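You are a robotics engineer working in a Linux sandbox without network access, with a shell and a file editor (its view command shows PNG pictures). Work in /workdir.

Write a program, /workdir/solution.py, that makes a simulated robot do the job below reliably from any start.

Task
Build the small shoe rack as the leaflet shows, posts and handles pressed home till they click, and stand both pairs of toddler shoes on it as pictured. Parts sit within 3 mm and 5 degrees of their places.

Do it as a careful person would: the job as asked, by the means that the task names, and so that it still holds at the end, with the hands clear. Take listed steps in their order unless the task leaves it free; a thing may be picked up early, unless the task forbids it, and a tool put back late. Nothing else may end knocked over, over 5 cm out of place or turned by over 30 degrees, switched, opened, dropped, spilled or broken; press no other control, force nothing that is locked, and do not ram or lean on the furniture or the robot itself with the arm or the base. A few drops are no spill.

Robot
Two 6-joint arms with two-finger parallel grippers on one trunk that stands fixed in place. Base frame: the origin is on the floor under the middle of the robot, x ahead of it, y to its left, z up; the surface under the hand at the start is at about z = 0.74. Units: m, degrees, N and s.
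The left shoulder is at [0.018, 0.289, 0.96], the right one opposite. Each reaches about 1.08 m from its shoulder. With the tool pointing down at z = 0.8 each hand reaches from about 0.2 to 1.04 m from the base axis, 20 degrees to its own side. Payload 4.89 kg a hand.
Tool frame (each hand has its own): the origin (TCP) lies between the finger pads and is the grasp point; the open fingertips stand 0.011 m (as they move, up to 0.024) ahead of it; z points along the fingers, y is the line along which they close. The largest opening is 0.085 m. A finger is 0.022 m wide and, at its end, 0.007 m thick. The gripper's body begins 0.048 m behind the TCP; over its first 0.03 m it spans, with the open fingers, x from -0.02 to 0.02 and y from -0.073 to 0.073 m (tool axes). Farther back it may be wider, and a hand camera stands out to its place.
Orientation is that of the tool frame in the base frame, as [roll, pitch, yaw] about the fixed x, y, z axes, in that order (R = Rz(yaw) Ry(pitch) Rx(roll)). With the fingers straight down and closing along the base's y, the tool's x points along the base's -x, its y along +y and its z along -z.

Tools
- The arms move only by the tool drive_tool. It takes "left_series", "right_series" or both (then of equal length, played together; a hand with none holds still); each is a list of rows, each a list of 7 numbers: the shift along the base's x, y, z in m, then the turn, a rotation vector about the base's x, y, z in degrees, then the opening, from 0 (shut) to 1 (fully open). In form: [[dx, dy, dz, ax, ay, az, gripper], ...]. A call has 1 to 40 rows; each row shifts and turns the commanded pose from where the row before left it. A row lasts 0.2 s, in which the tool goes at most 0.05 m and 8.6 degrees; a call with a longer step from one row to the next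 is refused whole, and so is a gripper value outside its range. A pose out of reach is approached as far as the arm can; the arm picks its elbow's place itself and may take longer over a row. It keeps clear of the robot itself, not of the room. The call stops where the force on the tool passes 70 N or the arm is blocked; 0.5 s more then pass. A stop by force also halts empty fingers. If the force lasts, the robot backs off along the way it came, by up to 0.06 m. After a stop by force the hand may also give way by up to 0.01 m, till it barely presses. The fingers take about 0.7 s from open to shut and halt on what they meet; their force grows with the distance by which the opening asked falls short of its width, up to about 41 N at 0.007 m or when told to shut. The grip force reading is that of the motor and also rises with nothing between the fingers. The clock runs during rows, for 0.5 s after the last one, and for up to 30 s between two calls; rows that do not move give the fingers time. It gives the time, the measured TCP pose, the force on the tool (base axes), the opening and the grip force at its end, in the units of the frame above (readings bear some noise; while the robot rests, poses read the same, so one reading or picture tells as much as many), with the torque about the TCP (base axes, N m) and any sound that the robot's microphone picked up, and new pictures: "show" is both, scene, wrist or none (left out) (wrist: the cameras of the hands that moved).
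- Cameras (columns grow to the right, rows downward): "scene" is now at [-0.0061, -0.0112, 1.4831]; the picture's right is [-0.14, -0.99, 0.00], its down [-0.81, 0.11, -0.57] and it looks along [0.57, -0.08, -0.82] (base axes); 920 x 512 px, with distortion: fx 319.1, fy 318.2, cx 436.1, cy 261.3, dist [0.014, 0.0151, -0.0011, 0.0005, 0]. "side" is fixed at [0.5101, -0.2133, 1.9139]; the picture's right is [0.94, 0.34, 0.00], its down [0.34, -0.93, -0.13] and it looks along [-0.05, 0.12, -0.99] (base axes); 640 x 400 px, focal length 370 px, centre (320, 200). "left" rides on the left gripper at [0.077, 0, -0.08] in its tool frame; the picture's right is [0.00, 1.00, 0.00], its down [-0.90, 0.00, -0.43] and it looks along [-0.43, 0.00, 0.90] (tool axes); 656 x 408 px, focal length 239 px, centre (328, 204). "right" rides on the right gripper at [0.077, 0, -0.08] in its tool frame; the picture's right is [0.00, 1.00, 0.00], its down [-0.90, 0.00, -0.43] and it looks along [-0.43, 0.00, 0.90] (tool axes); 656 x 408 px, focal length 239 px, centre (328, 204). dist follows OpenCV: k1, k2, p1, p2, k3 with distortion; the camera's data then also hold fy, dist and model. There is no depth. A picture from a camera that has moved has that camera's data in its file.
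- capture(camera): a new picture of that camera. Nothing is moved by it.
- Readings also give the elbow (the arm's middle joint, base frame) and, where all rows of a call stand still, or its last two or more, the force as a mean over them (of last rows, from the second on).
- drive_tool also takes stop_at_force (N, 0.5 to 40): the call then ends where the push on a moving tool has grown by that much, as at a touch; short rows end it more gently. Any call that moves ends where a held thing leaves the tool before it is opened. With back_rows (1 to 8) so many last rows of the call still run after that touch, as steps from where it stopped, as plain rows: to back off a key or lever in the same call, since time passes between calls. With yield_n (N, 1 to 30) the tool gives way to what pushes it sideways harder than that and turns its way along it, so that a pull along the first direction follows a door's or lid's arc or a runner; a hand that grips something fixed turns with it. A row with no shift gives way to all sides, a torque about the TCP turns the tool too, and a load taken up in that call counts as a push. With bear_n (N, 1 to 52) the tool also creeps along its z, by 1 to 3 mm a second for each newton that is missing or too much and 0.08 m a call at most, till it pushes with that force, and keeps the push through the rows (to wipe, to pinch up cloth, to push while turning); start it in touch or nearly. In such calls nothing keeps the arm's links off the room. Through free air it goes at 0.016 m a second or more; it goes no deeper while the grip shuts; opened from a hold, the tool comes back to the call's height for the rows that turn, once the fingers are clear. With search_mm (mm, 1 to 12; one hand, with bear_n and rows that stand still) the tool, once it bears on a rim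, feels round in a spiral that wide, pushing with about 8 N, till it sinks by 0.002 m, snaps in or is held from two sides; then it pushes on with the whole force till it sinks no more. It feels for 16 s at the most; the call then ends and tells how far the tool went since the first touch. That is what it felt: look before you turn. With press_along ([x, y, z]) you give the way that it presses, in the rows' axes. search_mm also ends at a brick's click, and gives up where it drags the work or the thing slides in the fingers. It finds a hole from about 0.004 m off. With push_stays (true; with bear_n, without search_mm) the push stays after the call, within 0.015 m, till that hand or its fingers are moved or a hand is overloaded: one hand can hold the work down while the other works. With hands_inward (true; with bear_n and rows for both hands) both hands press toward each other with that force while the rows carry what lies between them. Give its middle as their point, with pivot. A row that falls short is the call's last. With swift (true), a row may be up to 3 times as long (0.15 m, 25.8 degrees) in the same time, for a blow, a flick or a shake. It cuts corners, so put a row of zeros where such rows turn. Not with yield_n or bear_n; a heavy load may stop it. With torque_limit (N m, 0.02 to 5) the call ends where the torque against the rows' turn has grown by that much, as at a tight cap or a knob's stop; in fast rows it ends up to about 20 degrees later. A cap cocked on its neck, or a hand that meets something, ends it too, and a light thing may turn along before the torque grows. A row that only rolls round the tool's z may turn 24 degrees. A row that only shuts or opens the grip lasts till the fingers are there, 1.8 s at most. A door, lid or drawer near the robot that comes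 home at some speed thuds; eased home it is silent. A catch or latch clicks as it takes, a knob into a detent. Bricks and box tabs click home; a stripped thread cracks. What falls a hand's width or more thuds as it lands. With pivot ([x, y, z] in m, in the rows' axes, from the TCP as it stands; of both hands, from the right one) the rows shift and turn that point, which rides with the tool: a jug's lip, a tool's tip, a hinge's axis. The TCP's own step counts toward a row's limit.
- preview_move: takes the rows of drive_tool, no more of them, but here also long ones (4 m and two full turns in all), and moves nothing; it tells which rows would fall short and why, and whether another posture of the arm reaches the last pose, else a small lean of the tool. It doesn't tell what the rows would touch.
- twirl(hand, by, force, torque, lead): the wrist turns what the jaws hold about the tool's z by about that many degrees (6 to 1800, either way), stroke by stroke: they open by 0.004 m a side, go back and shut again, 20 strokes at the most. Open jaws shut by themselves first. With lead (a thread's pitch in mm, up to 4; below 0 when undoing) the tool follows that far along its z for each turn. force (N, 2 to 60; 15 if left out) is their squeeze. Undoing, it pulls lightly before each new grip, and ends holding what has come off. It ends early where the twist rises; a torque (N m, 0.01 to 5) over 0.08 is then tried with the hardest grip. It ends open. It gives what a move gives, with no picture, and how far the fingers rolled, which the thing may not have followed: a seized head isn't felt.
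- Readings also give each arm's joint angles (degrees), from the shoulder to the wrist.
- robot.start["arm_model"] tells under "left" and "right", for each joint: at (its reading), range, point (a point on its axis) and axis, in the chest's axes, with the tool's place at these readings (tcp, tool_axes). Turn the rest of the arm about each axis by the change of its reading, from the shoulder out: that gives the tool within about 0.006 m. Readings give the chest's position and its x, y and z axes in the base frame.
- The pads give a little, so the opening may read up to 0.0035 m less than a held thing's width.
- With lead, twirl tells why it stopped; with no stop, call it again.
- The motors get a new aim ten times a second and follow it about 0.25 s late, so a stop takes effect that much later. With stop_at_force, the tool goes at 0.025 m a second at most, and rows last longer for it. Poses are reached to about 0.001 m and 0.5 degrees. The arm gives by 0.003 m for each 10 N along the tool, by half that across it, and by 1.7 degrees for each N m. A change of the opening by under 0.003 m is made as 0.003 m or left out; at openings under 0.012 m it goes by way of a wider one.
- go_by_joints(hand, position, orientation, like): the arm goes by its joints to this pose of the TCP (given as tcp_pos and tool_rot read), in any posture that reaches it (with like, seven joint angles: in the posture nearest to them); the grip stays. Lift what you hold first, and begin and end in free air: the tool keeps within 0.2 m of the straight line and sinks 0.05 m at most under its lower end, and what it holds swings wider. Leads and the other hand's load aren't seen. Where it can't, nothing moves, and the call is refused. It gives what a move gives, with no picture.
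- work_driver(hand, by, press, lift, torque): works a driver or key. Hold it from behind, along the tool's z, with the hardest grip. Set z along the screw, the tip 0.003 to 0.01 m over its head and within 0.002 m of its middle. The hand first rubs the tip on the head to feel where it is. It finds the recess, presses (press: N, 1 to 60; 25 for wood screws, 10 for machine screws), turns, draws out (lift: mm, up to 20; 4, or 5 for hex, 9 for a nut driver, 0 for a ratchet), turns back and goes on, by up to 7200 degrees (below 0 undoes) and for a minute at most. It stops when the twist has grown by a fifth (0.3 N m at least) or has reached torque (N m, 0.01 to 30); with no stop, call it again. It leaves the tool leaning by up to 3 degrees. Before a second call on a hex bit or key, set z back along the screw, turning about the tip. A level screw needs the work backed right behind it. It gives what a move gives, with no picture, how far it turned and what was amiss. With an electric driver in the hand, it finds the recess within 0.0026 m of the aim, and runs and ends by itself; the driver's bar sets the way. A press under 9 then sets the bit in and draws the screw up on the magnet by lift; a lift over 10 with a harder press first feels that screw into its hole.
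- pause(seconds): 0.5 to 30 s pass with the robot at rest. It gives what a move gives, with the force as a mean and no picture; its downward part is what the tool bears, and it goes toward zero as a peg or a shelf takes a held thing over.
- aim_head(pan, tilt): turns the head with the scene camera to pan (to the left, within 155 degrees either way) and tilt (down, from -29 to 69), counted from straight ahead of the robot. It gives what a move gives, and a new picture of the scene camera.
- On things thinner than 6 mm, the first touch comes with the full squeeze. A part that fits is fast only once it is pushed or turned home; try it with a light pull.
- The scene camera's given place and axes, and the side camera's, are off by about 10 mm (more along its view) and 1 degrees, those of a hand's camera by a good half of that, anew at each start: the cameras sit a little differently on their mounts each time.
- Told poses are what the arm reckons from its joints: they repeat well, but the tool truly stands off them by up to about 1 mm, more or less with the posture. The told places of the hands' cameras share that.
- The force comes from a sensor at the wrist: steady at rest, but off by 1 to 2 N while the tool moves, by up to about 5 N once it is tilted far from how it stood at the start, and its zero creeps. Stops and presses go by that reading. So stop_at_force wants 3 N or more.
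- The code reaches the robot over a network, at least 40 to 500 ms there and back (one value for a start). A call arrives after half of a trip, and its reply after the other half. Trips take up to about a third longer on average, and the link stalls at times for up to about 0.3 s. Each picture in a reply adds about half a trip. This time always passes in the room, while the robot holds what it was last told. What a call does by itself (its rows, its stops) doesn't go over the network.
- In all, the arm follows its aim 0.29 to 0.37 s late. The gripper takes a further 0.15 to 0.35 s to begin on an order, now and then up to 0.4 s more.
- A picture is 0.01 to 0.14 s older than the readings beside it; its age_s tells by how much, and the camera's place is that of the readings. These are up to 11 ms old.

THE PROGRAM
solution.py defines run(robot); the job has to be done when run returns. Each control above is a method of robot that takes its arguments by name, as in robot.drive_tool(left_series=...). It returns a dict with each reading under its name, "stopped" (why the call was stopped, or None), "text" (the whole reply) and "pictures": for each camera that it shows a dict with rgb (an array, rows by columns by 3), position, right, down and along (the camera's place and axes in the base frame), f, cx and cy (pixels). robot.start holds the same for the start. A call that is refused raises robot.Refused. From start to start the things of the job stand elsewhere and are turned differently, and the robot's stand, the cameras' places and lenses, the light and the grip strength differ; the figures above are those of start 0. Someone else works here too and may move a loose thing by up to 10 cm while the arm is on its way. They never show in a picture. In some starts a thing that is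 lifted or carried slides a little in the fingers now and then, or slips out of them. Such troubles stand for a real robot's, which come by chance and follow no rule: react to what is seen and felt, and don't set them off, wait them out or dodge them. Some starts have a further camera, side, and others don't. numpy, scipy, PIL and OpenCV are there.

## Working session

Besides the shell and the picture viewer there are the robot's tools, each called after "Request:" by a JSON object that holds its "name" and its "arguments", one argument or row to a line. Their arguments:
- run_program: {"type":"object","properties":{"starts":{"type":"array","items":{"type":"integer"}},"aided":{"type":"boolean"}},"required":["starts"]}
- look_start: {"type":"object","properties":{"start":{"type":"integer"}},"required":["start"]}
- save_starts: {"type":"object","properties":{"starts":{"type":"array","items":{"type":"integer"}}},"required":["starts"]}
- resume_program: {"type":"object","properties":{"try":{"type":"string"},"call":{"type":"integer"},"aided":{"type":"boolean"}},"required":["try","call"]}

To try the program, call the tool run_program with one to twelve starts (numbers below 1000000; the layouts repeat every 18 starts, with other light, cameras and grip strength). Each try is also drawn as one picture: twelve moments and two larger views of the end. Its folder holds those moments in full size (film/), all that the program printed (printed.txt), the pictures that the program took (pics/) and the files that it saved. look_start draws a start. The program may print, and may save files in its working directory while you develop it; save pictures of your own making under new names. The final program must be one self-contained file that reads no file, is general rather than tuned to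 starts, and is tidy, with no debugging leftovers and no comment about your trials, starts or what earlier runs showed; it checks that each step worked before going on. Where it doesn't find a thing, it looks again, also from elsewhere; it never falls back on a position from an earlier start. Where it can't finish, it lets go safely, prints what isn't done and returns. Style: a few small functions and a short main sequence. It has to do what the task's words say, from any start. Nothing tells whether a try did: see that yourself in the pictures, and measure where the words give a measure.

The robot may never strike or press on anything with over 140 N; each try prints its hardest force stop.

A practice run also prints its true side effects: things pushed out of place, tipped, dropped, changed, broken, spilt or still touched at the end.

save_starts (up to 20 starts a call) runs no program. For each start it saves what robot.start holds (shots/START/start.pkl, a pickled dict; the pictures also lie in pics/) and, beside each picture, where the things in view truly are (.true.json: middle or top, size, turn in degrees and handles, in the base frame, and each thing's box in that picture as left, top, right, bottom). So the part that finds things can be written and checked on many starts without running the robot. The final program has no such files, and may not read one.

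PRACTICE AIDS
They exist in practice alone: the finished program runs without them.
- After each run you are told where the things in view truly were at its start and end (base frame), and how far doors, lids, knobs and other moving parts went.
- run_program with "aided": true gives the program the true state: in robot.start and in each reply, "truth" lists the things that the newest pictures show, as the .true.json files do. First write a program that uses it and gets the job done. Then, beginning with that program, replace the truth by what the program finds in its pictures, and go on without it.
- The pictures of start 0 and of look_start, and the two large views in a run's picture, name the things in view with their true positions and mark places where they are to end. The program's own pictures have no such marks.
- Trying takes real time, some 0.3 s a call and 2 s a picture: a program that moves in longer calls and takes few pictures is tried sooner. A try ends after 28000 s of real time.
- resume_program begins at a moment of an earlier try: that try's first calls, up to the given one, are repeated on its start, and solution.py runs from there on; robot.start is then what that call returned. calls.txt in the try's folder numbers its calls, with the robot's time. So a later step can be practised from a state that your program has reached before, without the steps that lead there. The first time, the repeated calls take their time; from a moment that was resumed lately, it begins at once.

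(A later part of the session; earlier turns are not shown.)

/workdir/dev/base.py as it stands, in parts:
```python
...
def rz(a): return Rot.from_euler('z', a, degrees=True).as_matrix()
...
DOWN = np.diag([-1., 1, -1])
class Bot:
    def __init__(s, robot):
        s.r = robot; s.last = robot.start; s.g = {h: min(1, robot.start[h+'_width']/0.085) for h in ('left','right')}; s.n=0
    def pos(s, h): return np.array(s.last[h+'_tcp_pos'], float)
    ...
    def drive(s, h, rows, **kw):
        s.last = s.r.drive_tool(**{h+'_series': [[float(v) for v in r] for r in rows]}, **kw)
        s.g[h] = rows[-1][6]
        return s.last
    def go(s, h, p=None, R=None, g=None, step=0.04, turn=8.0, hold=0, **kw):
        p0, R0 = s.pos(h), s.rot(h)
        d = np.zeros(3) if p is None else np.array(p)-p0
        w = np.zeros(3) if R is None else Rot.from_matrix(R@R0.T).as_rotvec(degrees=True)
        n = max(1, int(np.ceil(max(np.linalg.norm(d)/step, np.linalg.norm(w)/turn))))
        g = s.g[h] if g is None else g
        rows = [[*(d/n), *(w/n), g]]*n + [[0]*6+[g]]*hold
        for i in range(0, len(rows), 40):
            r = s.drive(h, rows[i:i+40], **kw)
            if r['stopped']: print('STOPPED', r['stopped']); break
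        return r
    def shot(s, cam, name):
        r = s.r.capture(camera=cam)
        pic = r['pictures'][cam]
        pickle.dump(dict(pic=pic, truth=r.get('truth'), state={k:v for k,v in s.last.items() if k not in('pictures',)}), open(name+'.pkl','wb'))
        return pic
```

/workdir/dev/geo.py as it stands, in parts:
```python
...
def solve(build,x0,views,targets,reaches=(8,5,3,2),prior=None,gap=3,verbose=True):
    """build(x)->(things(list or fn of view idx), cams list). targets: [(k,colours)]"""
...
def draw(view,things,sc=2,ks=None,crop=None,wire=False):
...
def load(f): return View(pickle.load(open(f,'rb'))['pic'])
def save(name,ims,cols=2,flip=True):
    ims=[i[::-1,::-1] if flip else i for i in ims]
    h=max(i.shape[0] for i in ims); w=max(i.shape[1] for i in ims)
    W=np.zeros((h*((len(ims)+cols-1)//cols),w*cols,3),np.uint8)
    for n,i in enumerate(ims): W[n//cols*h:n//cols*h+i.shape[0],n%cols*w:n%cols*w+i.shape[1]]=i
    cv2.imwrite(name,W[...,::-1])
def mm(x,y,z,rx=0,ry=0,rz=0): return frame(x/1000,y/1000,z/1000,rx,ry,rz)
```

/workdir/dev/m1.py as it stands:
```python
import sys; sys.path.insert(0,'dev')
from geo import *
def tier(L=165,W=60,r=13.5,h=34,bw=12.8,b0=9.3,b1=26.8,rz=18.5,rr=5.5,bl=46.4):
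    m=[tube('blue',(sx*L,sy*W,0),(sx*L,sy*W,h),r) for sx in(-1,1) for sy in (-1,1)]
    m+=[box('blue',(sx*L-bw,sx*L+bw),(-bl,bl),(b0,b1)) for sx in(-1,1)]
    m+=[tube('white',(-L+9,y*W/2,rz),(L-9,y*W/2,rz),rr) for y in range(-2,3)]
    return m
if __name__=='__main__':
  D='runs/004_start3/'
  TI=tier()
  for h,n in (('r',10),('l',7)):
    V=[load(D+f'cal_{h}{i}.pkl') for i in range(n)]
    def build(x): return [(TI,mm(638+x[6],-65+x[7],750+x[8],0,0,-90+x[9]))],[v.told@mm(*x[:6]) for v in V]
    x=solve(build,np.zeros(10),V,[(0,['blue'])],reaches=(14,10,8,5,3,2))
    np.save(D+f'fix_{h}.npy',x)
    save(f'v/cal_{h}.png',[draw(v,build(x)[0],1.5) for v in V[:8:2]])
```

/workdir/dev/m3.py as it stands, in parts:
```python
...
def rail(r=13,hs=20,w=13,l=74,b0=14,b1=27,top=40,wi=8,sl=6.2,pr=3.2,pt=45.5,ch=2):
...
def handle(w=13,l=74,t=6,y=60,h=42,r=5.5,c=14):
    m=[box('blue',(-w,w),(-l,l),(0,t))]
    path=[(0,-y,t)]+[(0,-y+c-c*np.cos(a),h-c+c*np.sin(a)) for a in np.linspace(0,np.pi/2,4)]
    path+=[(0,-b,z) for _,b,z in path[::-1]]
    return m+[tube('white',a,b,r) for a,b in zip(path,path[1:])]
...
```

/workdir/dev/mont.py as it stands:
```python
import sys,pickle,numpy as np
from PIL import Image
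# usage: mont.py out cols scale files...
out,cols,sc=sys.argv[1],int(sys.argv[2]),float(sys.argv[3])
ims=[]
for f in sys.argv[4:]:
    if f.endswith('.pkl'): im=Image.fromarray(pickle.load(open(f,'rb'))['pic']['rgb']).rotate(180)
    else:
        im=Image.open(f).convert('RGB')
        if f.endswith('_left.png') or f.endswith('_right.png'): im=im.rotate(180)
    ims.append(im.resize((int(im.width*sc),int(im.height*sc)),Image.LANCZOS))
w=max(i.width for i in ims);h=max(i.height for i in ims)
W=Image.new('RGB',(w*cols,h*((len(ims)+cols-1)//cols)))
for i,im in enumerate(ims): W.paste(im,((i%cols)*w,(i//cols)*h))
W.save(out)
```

View /workdir/v/a.png

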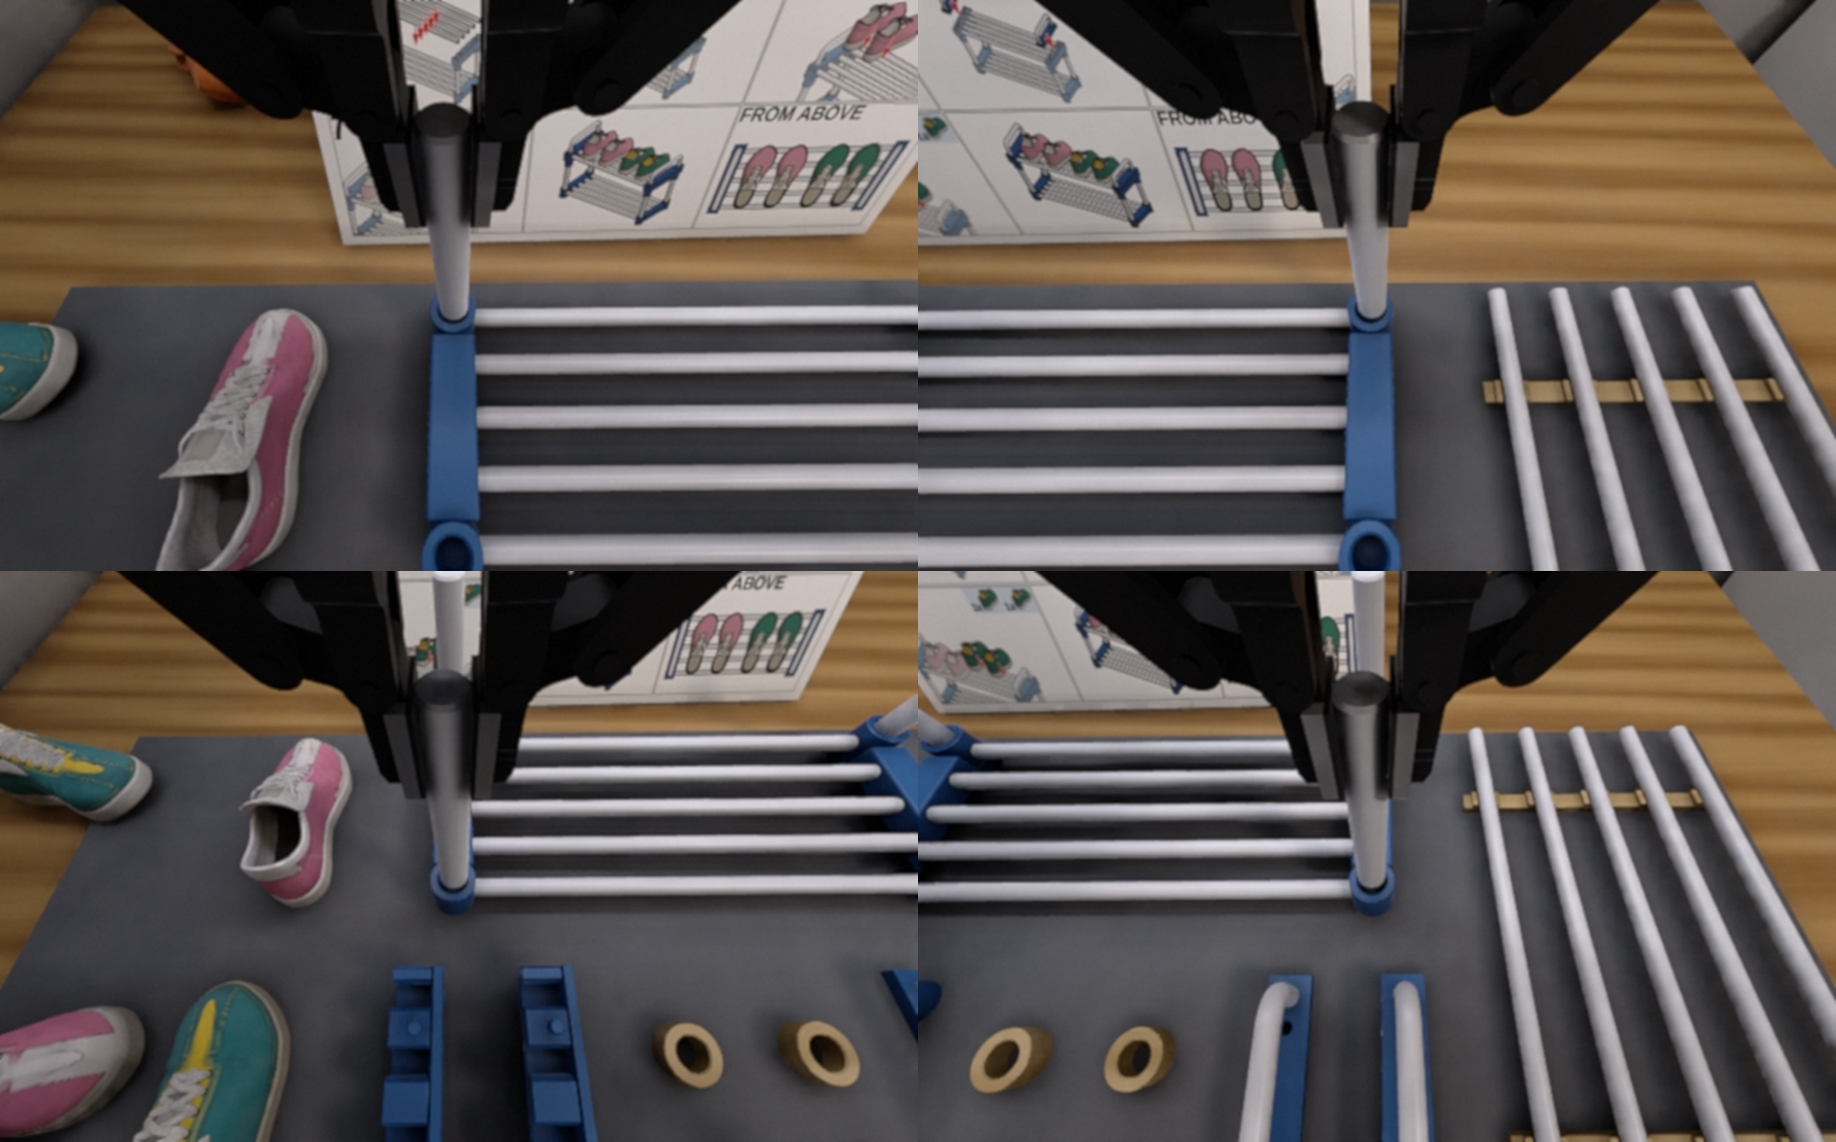

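View /workdir/runs/005_start2/film.png

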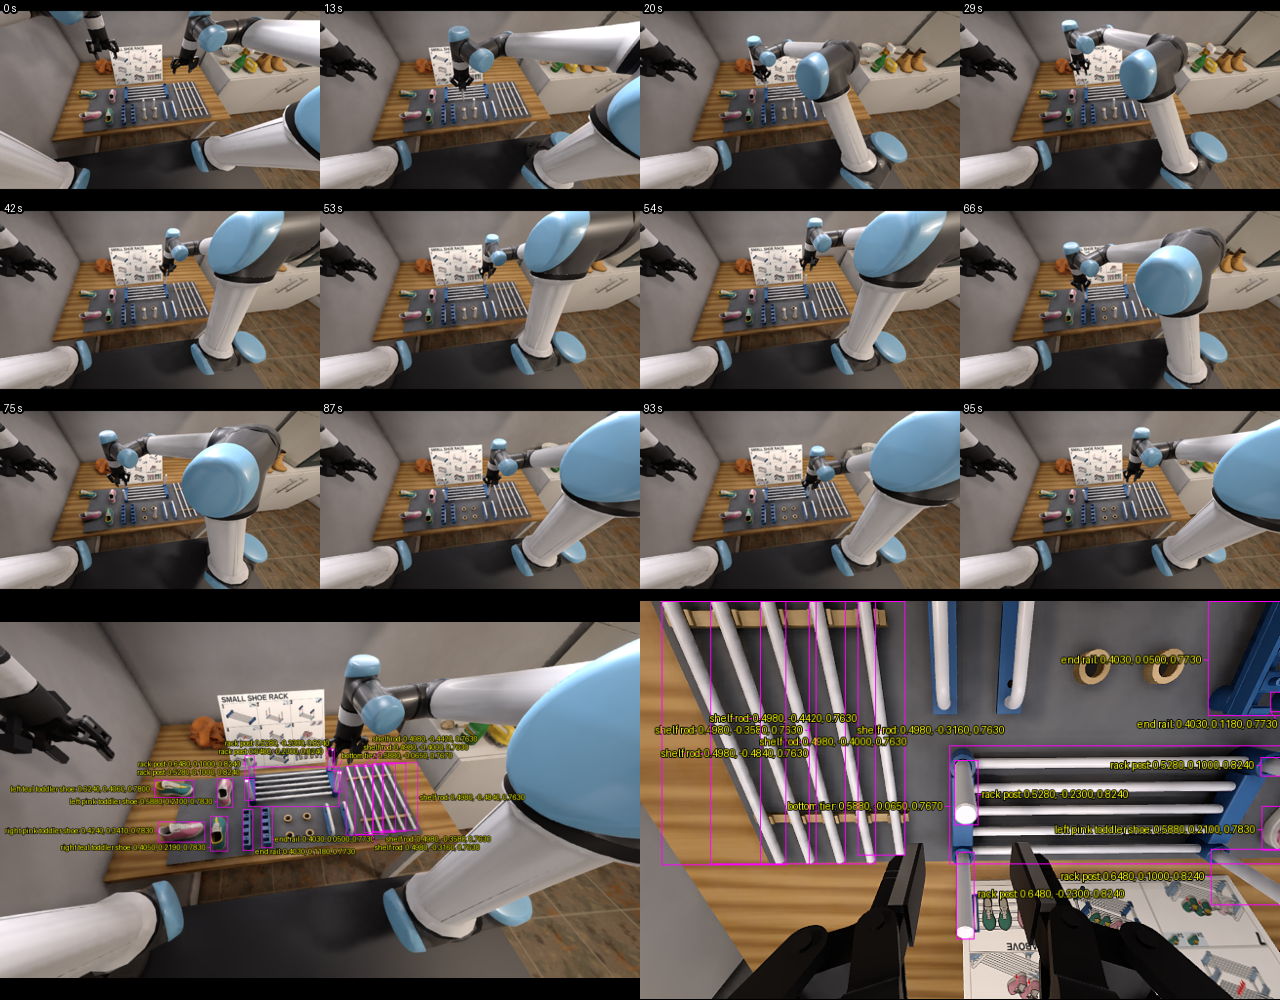

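```bash
cd /workdir; cat > dev/e4.py <<'E'
def run(robot):
    b = Bot(robot)
    if 'left_tcp_pos' not in b.last: b.last=robot.pause(seconds=0.5)
    def pr(h,tag): 
        r=b.last; extra=[l for l in r['text'].split('\n') if l.startswith('heard')]
        print(tag, r[h+'_tcp_pos'], r[h+'_tool_rot'], r[h+'_ft_force'], r[h+'_moment'], r[h+'_width'], r[h+'_finger_force'], r['time_s'], (r['stopped'] or '')[:20], extra)
    def tr(*names):
        r=robot.capture(camera='scene'); print([(t['name'],t['centre'],t['yaw'],t['tilt']) for t in r['truth'] if t['name'] in names])
    T=np.array([0.588,-0.065])
    b.go('right',[0.5,-0.45,1.1],DOWN,step=.05)
    h='left'
    for n,(p,y,turn) in enumerate([((0.403,0.05),-0.165,0),((0.403,0.118),0.165,-180)]):
        b.go(h,[p[0],p[1],0.96],DOWN,g=1,step=.05,hold=1); b.shot(h,f'rail_pre{n}')
        b.go(h,[p[0],p[1],0.85],DOWN,g=.55,step=.05,hold=1); b.shot(h,f'rail_near{n}')
        b.go(h,[p[0],p[1],0.786],DOWN,hold=1); pr(h,'at rail')
        b.go(h,g=0); pr(h,'grip')
        b.go(h,[p[0],p[1],0.96],DOWN,hold=1); pr(h,'lift'); b.shot(h,f'rail_held{n}')
        if turn: b.go(h,[p[0]+.05,p[1],0.98],rz(turn/2)@DOWN)
        R=rz(turn)@DOWN
        b.go(h,[T[0],T[1]+y,0.96],R)
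        b.go(h,[T[0],T[1]+y,0.887+0.036+0.008],R,hold=2); pr(h,'above'); b.shot(h,f'rail_above{n}')
        b.go(h,[T[0],T[1]+y,0.887],R,step=0.005,stop_at_force=5); pr(h,'touch')
        for k in range(4):
            b.drive(h,[[0,0,-0.003,0,0,0,0]]); pr(h,'  push')
        b.go(h,g=0.55); pr(h,'open')
        b.go(h,[T[0],T[1]+y,1.0],R,hold=1); b.shot(h,f'rail_done{n}')
        if turn: b.go(h,[T[0]-.1,T[1]+y,1.02],rz(turn/2)@DOWN)
        tr('end rail','bottom tier')
    b.go(h,[0.5,0.4,1.05],DOWN,g=1,step=.05)
    h='right'
    for n in range(5):
        p=(0.498,-0.316-0.042*n)
        b.go(h,[p[0],p[1],1.0],DOWN,g=0.33,step=.05,hold=1)
        if n<2: b.shot(h,f'rod_pre{n}')
        b.go(h,[p[0],p[1],0.777],DOWN,hold=1); pr(h,'at rod')
        b.go(h,g=0); pr(h,'grip')
        b.go(h,[p[0],p[1],0.96],DOWN); pr(h,'lift')
        if n<1: b.shot(h,f'rod_held{n}')
        R=rz(90)@DOWN; x=T[0]+0.06-0.03*n; y=T[1]+[0,0.002,-0.002,0.003,0][n]
        b.go(h,[x,y,0.96],R)
        b.go(h,[x,y,0.935],R,hold=2); pr(h,'above')
        if n in(0,3): b.shot(h,f'rod_above{n}')
        b.go(h,[x,y,0.9],R,step=0.005,stop_at_force=3); pr(h,'touch')
        b.drive(h,[[0,0,-0.002,0,0,0,0]]); pr(h,'  push')
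        b.go(h,g=0.28); pr(h,'open')
        b.go(h,[x,y,0.98],R)
    b.go(h,[0.5,-0.4,1.05],DOWN,g=1,step=.05)
    tr('end rail','bottom tier','shelf rod')
E
sed -i "s/s.g = {h: min(1, robot.start\[h+'_width'\]\/0.085)/s.g = {h: min(1, robot.start.get(h+'_width',0.085)\/0.085)/" dev/base.py; sed -i "s/print('STOPPED', r\['stopped'\]); break/break/" dev/base.py; cat dev/base.py dev/e4.py > solution.py
```

```text
(no output)
```

Request:
{"name": "resume_program", "arguments": {
  "try": "005_start2",
  "call": 59,
  "aided": true
}}

```text
start 2: the program ran to its end; ended at 261 s after 101 calls; force stops 0; side effects: none; picture: runs/006_start2/film.png
truly, at the start (base frame, m): bottom tier middle [0.588, -0.065, 0.767], turned -90.0 degrees; end rail middle [0.403, 0.05, 0.773], turned -90.0 degrees; end rail middle [0.403, 0.118, 0.773], turned -90.0 degrees; shelf rod middle [0.498, -0.316, 0.763], turned 0.0 degrees; shelf rod middle [0.498, -0.358, 0.763], turned 0.0 degrees; shelf rod middle [0.498, -0.4, 0.763], turned 0.0 degrees; shelf rod middle [0.498, -0.442, 0.763], turned 0.0 degrees; shelf rod middle [0.498, -0.484, 0.763], turned 0.0 degrees; left pink toddler shoe middle [0.588, 0.21, 0.783], turned 4.0 degrees; right pink toddler shoe middle [0.424, 0.341, 0.783], turned -80.0 degrees; left teal toddler shoe middle [0.624, 0.406, 0.78], turned -100.0 degrees; right teal toddler shoe middle [0.405, 0.219, 0.783], turned 7.0 degrees; rack post middle [0.362, -0.029, 0.812], turned -90.0 degrees; rack post middle [0.434, -0.029, 0.812], turned -90.0 degrees; rack post middle [0.362, -0.101, 0.812], turned -90.0 degrees; rack post middle [0.434, -0.101, 0.812], turned -90.0 degrees
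truly, at the end (base frame, m): bottom tier middle [0.588, -0.065, 0.767], turned -90.0 degrees; end rail middle [0.588, -0.23, 0.89], turned -90.0 degrees; end rail middle [0.589, 0.1, 0.89], turned 90.0 degrees; shelf rod middle [0.649, -0.066, 0.898], turned 90.0 degrees; shelf rod middle [0.618, -0.064, 0.898], turned 90.0 degrees; shelf rod middle [0.588, -0.066, 0.899], turned 90.0 degrees; shelf rod middle [0.559, -0.063, 0.898], turned 90.0 degrees; shelf rod middle [0.529, -0.065, 0.898], turned 90.0 degrees; left pink toddler shoe middle [0.588, 0.21, 0.783], turned 4.0 degrees; right pink toddler shoe middle [0.424, 0.341, 0.783], turned -80.0 degrees; left teal toddler shoe middle [0.624, 0.406, 0.78], turned -100.0 degrees; right teal toddler shoe middle [0.405, 0.219, 0.783], turned 7.0 degrees; rack post middle [0.528, 0.1, 0.824], turned -78.0 degrees; rack post middle [0.648, 0.1, 0.824], turned -90.0 degrees; rack post middle [0.528, -0.23, 0.824], turned -97.0 degrees; rack post middle [0.648, -0.23, 0.824], turned -90.0 degrees
9.9] [0.1, -0.2, -0.7] [0.02, 0.02, 0.0] 0.0105 28.0 205.8  []
above [0.5878, -0.0673, 0.9353] [-179.7, 0.2, -89.8] [0.0, 0.3, 0.0] [-0.04, 0.02, 0.02] 0.0105 28.0 210.4  []
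touch [0.5885, -0.0666, 0.9116] [179.7, -0.2, -89.9] [0.1, 1.0, 1.8] [-0.07, 0.04, 0.0] 0.0105 28.3 212.7 stopped in row 8 (ri []
  push [0.5884, -0.0667, 0.9116] [179.8, -0.2, -89.9] [-0.2, 2.9, 4.9] [-0.06, 0.01, 0.0] 0.0105 27.7 213.7  []
open [0.5882, -0.0667, 0.9116] [179.7, -0.2, -89.9] [-0.6, 0.1, 0.4] [-0.05, 0.05, 0.03] 0.0232 0.0 215.6  []
at rod [0.498, -0.4425, 0.7774] [179.8, 0.0, 179.8] [0.2, 0.3, 0.1] [-0.06, 0.05, 0.01] 0.0285 0.2 222.5  []
grip [0.498, -0.4425, 0.7774] [179.8, 0.0, 179.8] [0.3, 0.5, 0.4] [-0.08, 0.12, 0.02] 0.0105 27.8 224.1  []
lift [0.498, -0.4413, 0.9595] [-179.6, -0.2, 179.8] [-0.1, 0.6, -0.8] [-0.08, 0.0, 0.01] 0.0105 27.5 225.9  []
above [0.5582, -0.0627, 0.9353] [-179.7, 0.1, -90.2] [0.1, 0.3, -0.3] [-0.05, 0.02, 0.03] 0.0105 27.8 230.6  []
touch [0.5583, -0.0628, 0.9124] [179.8, -0.5, -90.1] [-0.4, -0.3, 0.7] [-0.07, -0.03, 0.02] 0.0105 27.9 233.1 stopped in row 8 (ri []
  push [0.5584, -0.0627, 0.9123] [179.8, -0.5, -90.1] [-1.3, -3.0, 4.7] [-0.03, 0.02, 0.04] 0.0105 27.5 234.1  []
open [0.5581, -0.0627, 0.9124] [179.8, -0.5, -90.1] [-1.5, 0.6, 0.2] [-0.06, 0.0, 0.03] 0.0232 0.1 235.9  []
at rod [0.4988, -0.4836, 0.7781] [179.6, -0.3, -179.9] [-0.2, 0.0, 0.9] [-0.01, 0.0, 0.01] 0.0285 0.1 242.8  []
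grip [0.4988, -0.4837, 0.778] [179.6, -0.3, -179.9] [0.0, 0.1, 0.7] [-0.04, -0.03, 0.01] 0.0105 27.5 244.5  []
lift [0.4979, -0.484, 0.9594] [-179.9, 0.1, -179.9] [0.3, 0.8, -0.8] [-0.11, 0.06, 0.01] 0.0105 27.4 246.3  []
above [0.528, -0.0658, 0.9354] [-179.6, -0.3, -89.8] [0.3, 0.9, 0.4] [-0.14, 0.05, 0.01] 0.0105 27.4 251.0  []
touch [0.5283, -0.0644, 0.9125] [179.9, 0.1, -89.8] [0.0, 0.0, 1.6] [-0.13, 0.03, 0.01] 0.0105 27.5 253.2 stopped in row 8 (ri []
  push [0.5283, -0.0644, 0.9125] [-180.0, 0.1, -89.8] [-0.4, 0.0, 5.1] [-0.17, 0.07, 0.0] 0.0105 28.0 254.2  []
open [0.5281, -0.0644, 0.9125] [179.9, 0.1, -89.8] [-0.3, 0.0, 0.5] [-0.03, 0.06, 0.03] 0.0236 0.1 256.1  []
[('bottom tier', [0.588, -0.065, 0.767], -90.0, 0), ('end rail', [0.588, -0.23, 0.89], -90.0, 0), ('end rail', [0.589, 0.1, 0.89], 90.0, 0), ('shelf rod', [0.649, -0.066, 0.898], 90.0, 0), ('shelf rod', [0.618, -0.064, 0.898], 90.0, 0), ('shelf rod', [0.588, -0.066, 0.899], 90.0, 0), ('shelf rod', [0.559, -0.063, 0.898], 90.0, 0), ('shelf rod', [0.529, -0.065, 0.898], 90.0, 0)]
```

```bash
cd /workdir; cut -c1-200 runs/006_start2/printed.txt | head -42; python3 dev/mont.py v/a.png 3 1 runs/006_start2/rail_{pre0,near0,held0,above0,done0,held1,above1,done1}.pkl runs/006_start2/rod_{pre0,held0,above0,above3}.pkl
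```

```text
at rail [0.4033, 0.0501, 0.7865] [-180.0, 0.2, 180.0] [0.2, 0.5, 0.1] [-0.08, 0.01, 0.02] 0.0471 0.0 103.1  []
grip [0.4033, 0.0501, 0.7865] [-180.0, 0.2, 180.0] [0.0, 0.6, 0.2] [-0.05, -0.01, 0.02] 0.0257 27.3 105.5  []
lift [0.4028, 0.0504, 0.9593] [-180.0, -0.2, -180.0] [0.3, 0.4, -1.2] [-0.06, 0.04, 0.01] 0.0257 27.0 107.5  []
above [0.5883, -0.2299, 0.931] [-179.7, 0.1, 180.0] [-0.3, 0.3, -0.2] [-0.06, -0.04, 0.01] 0.0257 27.7 111.8  []
touch [0.5882, -0.2299, 0.9037] [-179.7, 0.1, 180.0] [0.0, 0.1, 1.5] [-0.1, 0.02, -0.01] 0.0257 28.0 114.3 stopped in row 8 (le []
  push [0.5882, -0.23, 0.9037] [-179.7, 0.1, 180.0] [-0.4, 0.9, 5.4] [-0.07, 0.04, 0.0] 0.0257 27.6 115.3  []
  push [0.5883, -0.23, 0.9036] [-179.7, 0.1, 179.9] [-0.8, 1.5, 10.7] [-0.04, 0.15, 0.0] 0.0257 27.8 116.4  []
  push [0.5883, -0.2299, 0.9036] [-179.5, 0.1, 179.9] [-1.5, 0.2, 16.4] [-0.05, 0.17, -0.01] 0.0257 27.9 117.4  []
  push [0.5884, -0.2301, 0.9035] [-179.5, 0.2, 179.9] [-2.5, 2.6, 21.7] [-0.01, 0.17, -0.02] 0.0257 28.2 118.4  []
open [0.5883, -0.2301, 0.9036] [-179.6, 0.2, 179.9] [0.1, 0.4, 0.0] [-0.08, 0.01, -0.01] 0.0468 0.1 120.3  []
[('bottom tier', [0.588, -0.065, 0.767], -90.0, 0), ('end rail', [0.588, -0.23, 0.89], -90.0, 0), ('end rail', [0.403, 0.118, 0.773], -90.0, 0)]
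at rail [0.4026, 0.1177, 0.7869] [179.9, 0.1, 179.8] [0.6, 0.3, 0.5] [-0.05, 0.09, 0.01] 0.0468 0.0 128.6  []
grip [0.4026, 0.1178, 0.7868] [179.8, 0.1, 179.8] [0.4, 0.1, 0.6] [-0.02, 0.06, 0.01] 0.026 27.6 130.2  []
lift [0.4031, 0.1179, 0.9594] [180.0, 0.0, -179.7] [0.2, 0.5, -1.0] [-0.07, 0.04, -0.02] 0.026 27.6 132.3  []
above [0.5881, 0.1003, 0.9309] [-180.0, 0.1, 0.0] [0.2, 0.3, 0.0] [-0.03, 0.01, 0.01] 0.026 27.7 140.4  []
touch [0.588, 0.0994, 0.9038] [-180.0, 0.1, 0.0] [0.0, 0.1, 1.7] [-0.07, 0.07, 0.0] 0.0257 27.6 142.9 stopped in row 8 (le []
  push [0.5881, 0.0996, 0.9038] [179.8, 0.1, 0.0] [-0.7, -1.4, 7.2] [-0.11, 0.14, -0.01] 0.0257 27.6 143.9  []
  push [0.5882, 0.0994, 0.9037] [179.9, 0.1, 0.0] [-2.2, 0.9, 13.9] [-0.06, 0.18, -0.01] 0.0257 28.3 144.9  []
  push [0.5884, 0.0995, 0.9036] [179.8, 0.1, 0.0] [-3.9, -0.2, 20.3] [-0.06, 0.2, 0.01] 0.0257 27.9 146.0  []
  push [0.5884, 0.0993, 0.9034] [179.9, -0.3, 0.0] [-2.5, 1.7, 26.7] [0.03, 0.14, 0.02] 0.0257 27.5 147.0  []
open [0.5894, 0.0992, 0.9036] [179.9, -0.3, 0.0] [0.0, 0.2, 0.3] [-0.05, 0.0, 0.0] 0.0468 0.1 149.0  []
[('bottom tier', [0.588, -0.065, 0.767], -90.0, 0), ('end rail', [0.588, -0.23, 0.89], -90.0, 0), ('end rail', [0.589, 0.1, 0.89], 90.0, 0)]
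at rod [0.4988, -0.3156, 0.7771] [-180.0, -0.1, -179.9] [-0.1, 0.8, 0.4] [-0.13, -0.03, 0.04] 0.0285 0.1 161.9  []
grip [0.4988, -0.3157, 0.777] [180.0, -0.1, 179.6] [0.4, 0.6, 0.2] [-0.1, 0.1, 0.04] 0.0109 27.7 163.4  []
lift [0.4973, -0.3161, 0.9603] [180.0, 0.2, -179.9] [-0.2, 0.5, -0.1] [-0.06, -0.04, 0.01] 0.0105 27.9 165.2  []
above [0.648, -0.0651, 0.9352] [180.0, 0.0, -89.9] [-0.3, -0.7, 0.5] [0.09, -0.05, 0.01] 0.0105 27.2 170.2  []
touch [0.6479, -0.0653, 0.9122] [180.0, 0.0, -89.9] [0.0, 0.6, 1.6] [-0.05, 0.02, 0.02] 0.0105 27.5 172.7 stopped in row 8 (ri []
  push [0.6479, -0.0652, 0.9122] [180.0, 0.0, -89.9] [-0.6, 0.4, 4.9] [-0.09, 0.03, 0.01] 0.0105 28.3 173.7  []
open [0.6479, -0.0652, 0.9122] [179.9, 0.0, -89.9] [0.0, 0.3, 0.8] [-0.03, 0.01, 0.02] 0.0236 0.0 175.6  []
at rod [0.4982, -0.3579, 0.7779] [-179.7, -0.2, 179.8] [0.2, 0.2, 1.2] [-0.03, 0.01, 0.03] 0.0285 0.1 182.7  []
grip [0.4982, -0.358, 0.7779] [-179.7, -0.1, 179.8] [0.0, 0.6, 1.2] [-0.09, -0.16, 0.01] 0.0105 27.9 184.1  []
lift [0.4978, -0.3581, 0.9598] [179.8, -0.2, -179.7] [-0.3, -0.2, -0.8] [0.02, -0.02, 0.0] 0.0105 27.6 186.0  []
above [0.6183, -0.0628, 0.935] [-179.6, 0.1, -89.9] [0.1, 0.2, 0.3] [-0.04, 0.02, 0.03] 0.0105 27.9 190.6  []
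touch [0.6187, -0.063, 0.9141] [-180.0, -0.1, -89.9] [-1.0, -0.1, 2.1] [-0.03, -0.06, 0.02] 0.0105 27.5 192.7 stopped in row 7 (ri []
  push [0.6187, -0.0629, 0.9141] [-179.9, -0.1, -89.9] [-1.6, -0.1, 5.3] [-0.05, -0.11, 0.02] 0.0105 27.8 193.8  []
open [0.6186, -0.063, 0.9141] [-180.0, -0.1, -89.9] [-0.7, 0.4, 1.0] [-0.07, -0.08, 0.03] 0.0236 0.0 195.6  []
at rod [0.4976, -0.4002, 0.7769] [179.8, -0.1, 179.9] [0.0, 0.4, 0.8] [-0.06, 0.02, 0.01] 0.0276 0.1 202.5  []
grip [0.4976, -0.4002, 0.7769] [179.8, -0.1, 179.9] [0.4, 0.5, 1.0] [-0.07, 0.08, 0.0] 0.0105 27.6 203.9  []
lift [0.4977, -0.4004, 0.9597] [179.8, -0.2, 179.9] [0.1, -0.2, -0.7] [0.02, 0.02, 0.0] 0.0105 28.0 205.8  []
above [0.5878, -0.0673, 0.9353] [-179.7, 0.2, -89.8] [0.0, 0.3, 0.0] [-0.04, 0.02, 0.02] 0.0105 28.0 210.4  []
touch [0.5885, -0.0666, 0.9116] [179.7, -0.2, -89.9] [0.1, 1.0, 1.8] [-0.07, 0.04, 0.0] 0.0105 28.3 212.7 stopped in row 8 (ri []
  push [0.5884, -0.0667, 0.9116] [179.8, -0.2, -89.9] [-0.2, 2.9, 4.9] [-0.06, 0.01, 0.0] 0.0105 27.7 213.7  []
```

View /workdir/v/a.png

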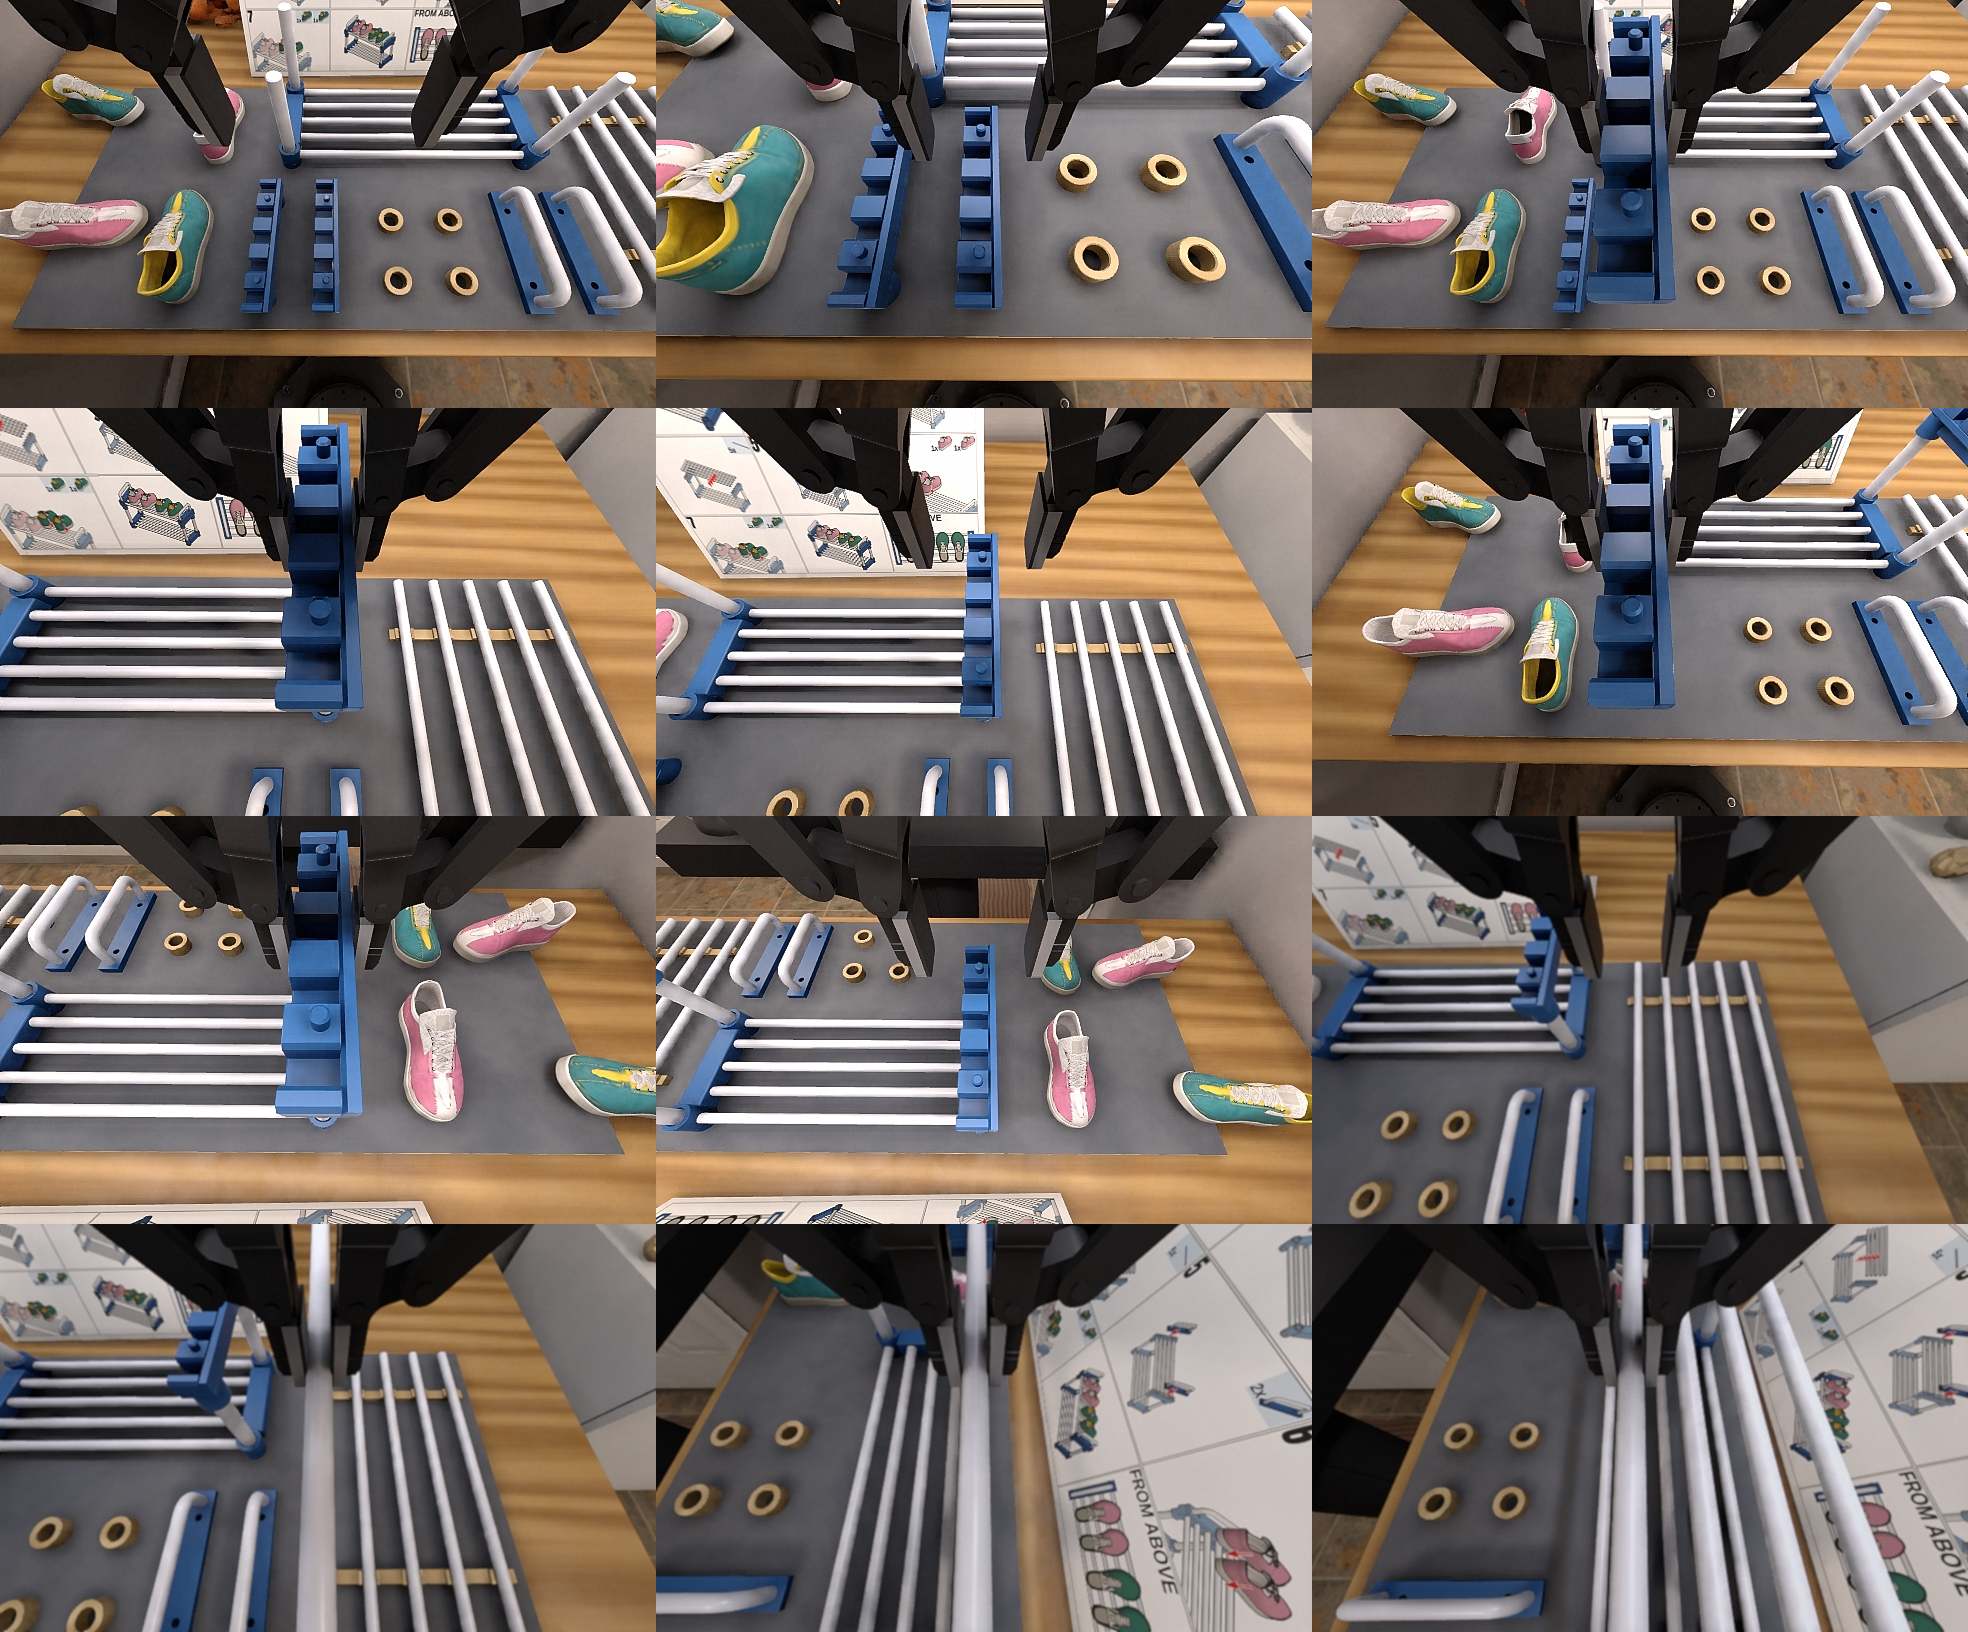

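```bash
cd /workdir; cat > dev/m7.py <<'E'
import sys; sys.path.insert(0,'dev')
from geo import *
from m1 import tier
from m3 import rail,handle
D='runs/006_start2/'
V=[load(D+n+'.pkl') for n in('rail_pre0','rail_near0','rail_pre1','rail_done0','rail_done1')]
TI=tier(); RA=rail(13,20,13,73.5,20.4,25.3,38.3,6.7,6.2,3); HA=handle(12.3,73.5,8,61.7,42,6,15)
def build(x):
    def th(n):
        r1=mm(403,50,750,0,0,-90) if n<2 else mm(588,-230,867,0,0,-90)
        r2=mm(403,118,750,0,0,-90) if n<4 else mm(588,100,867,0,0,90)
        return [(TI,mm(588,-65,750,0,0,-90)),(RA,r1),(RA,r2),(HA,mm(403+x[6],-185+x[7],750,0,0,-90+x[8])),(HA,mm(403+x[9],-245+x[10],750,0,0,-90+x[11]))]
    return th,[v.told@mm(*x[:6]) for v in V]
x=solve(build,np.zeros(12),V,[(k,['blue']) for k in range(5)],reaches=(12,8,5,3,2))
save('v/a.png',[draw(V[n],build(x)[0](n),1.5) for n in (0,1,3,4)])
E
time python3 dev/m7.py
```

```text
reach 12 n 2202 med 0.489 [-2.35 -3.67  3.71 -0.08  0.09 -0.35 -0.33  4.39  0.06 -0.51 -3.74  0.31]
reach 8 n 2195 med 0.388 [-2.17 -3.87  3.87 -0.13  0.08 -0.34 -0.17  4.71  0.02 -0.37 -3.58  0.22]
reach 5 n 2136 med 0.359 [-2.08 -3.93  3.88 -0.14  0.07 -0.33 -0.21  4.76 -0.   -0.39 -3.57  0.18]
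reach 3 n 2124 med 0.341 [-1.99 -3.93  3.89 -0.14  0.06 -0.33 -0.27  4.79 -0.01 -0.42 -3.57  0.12]
reach 2 n 2113 med 0.331 [-1.93 -3.94  3.9  -0.14  0.06 -0.33 -0.26  4.83 -0.03 -0.45 -3.56  0.05]
real	0m2.008s
user	0m3.058s
sys	0m0.063s
```

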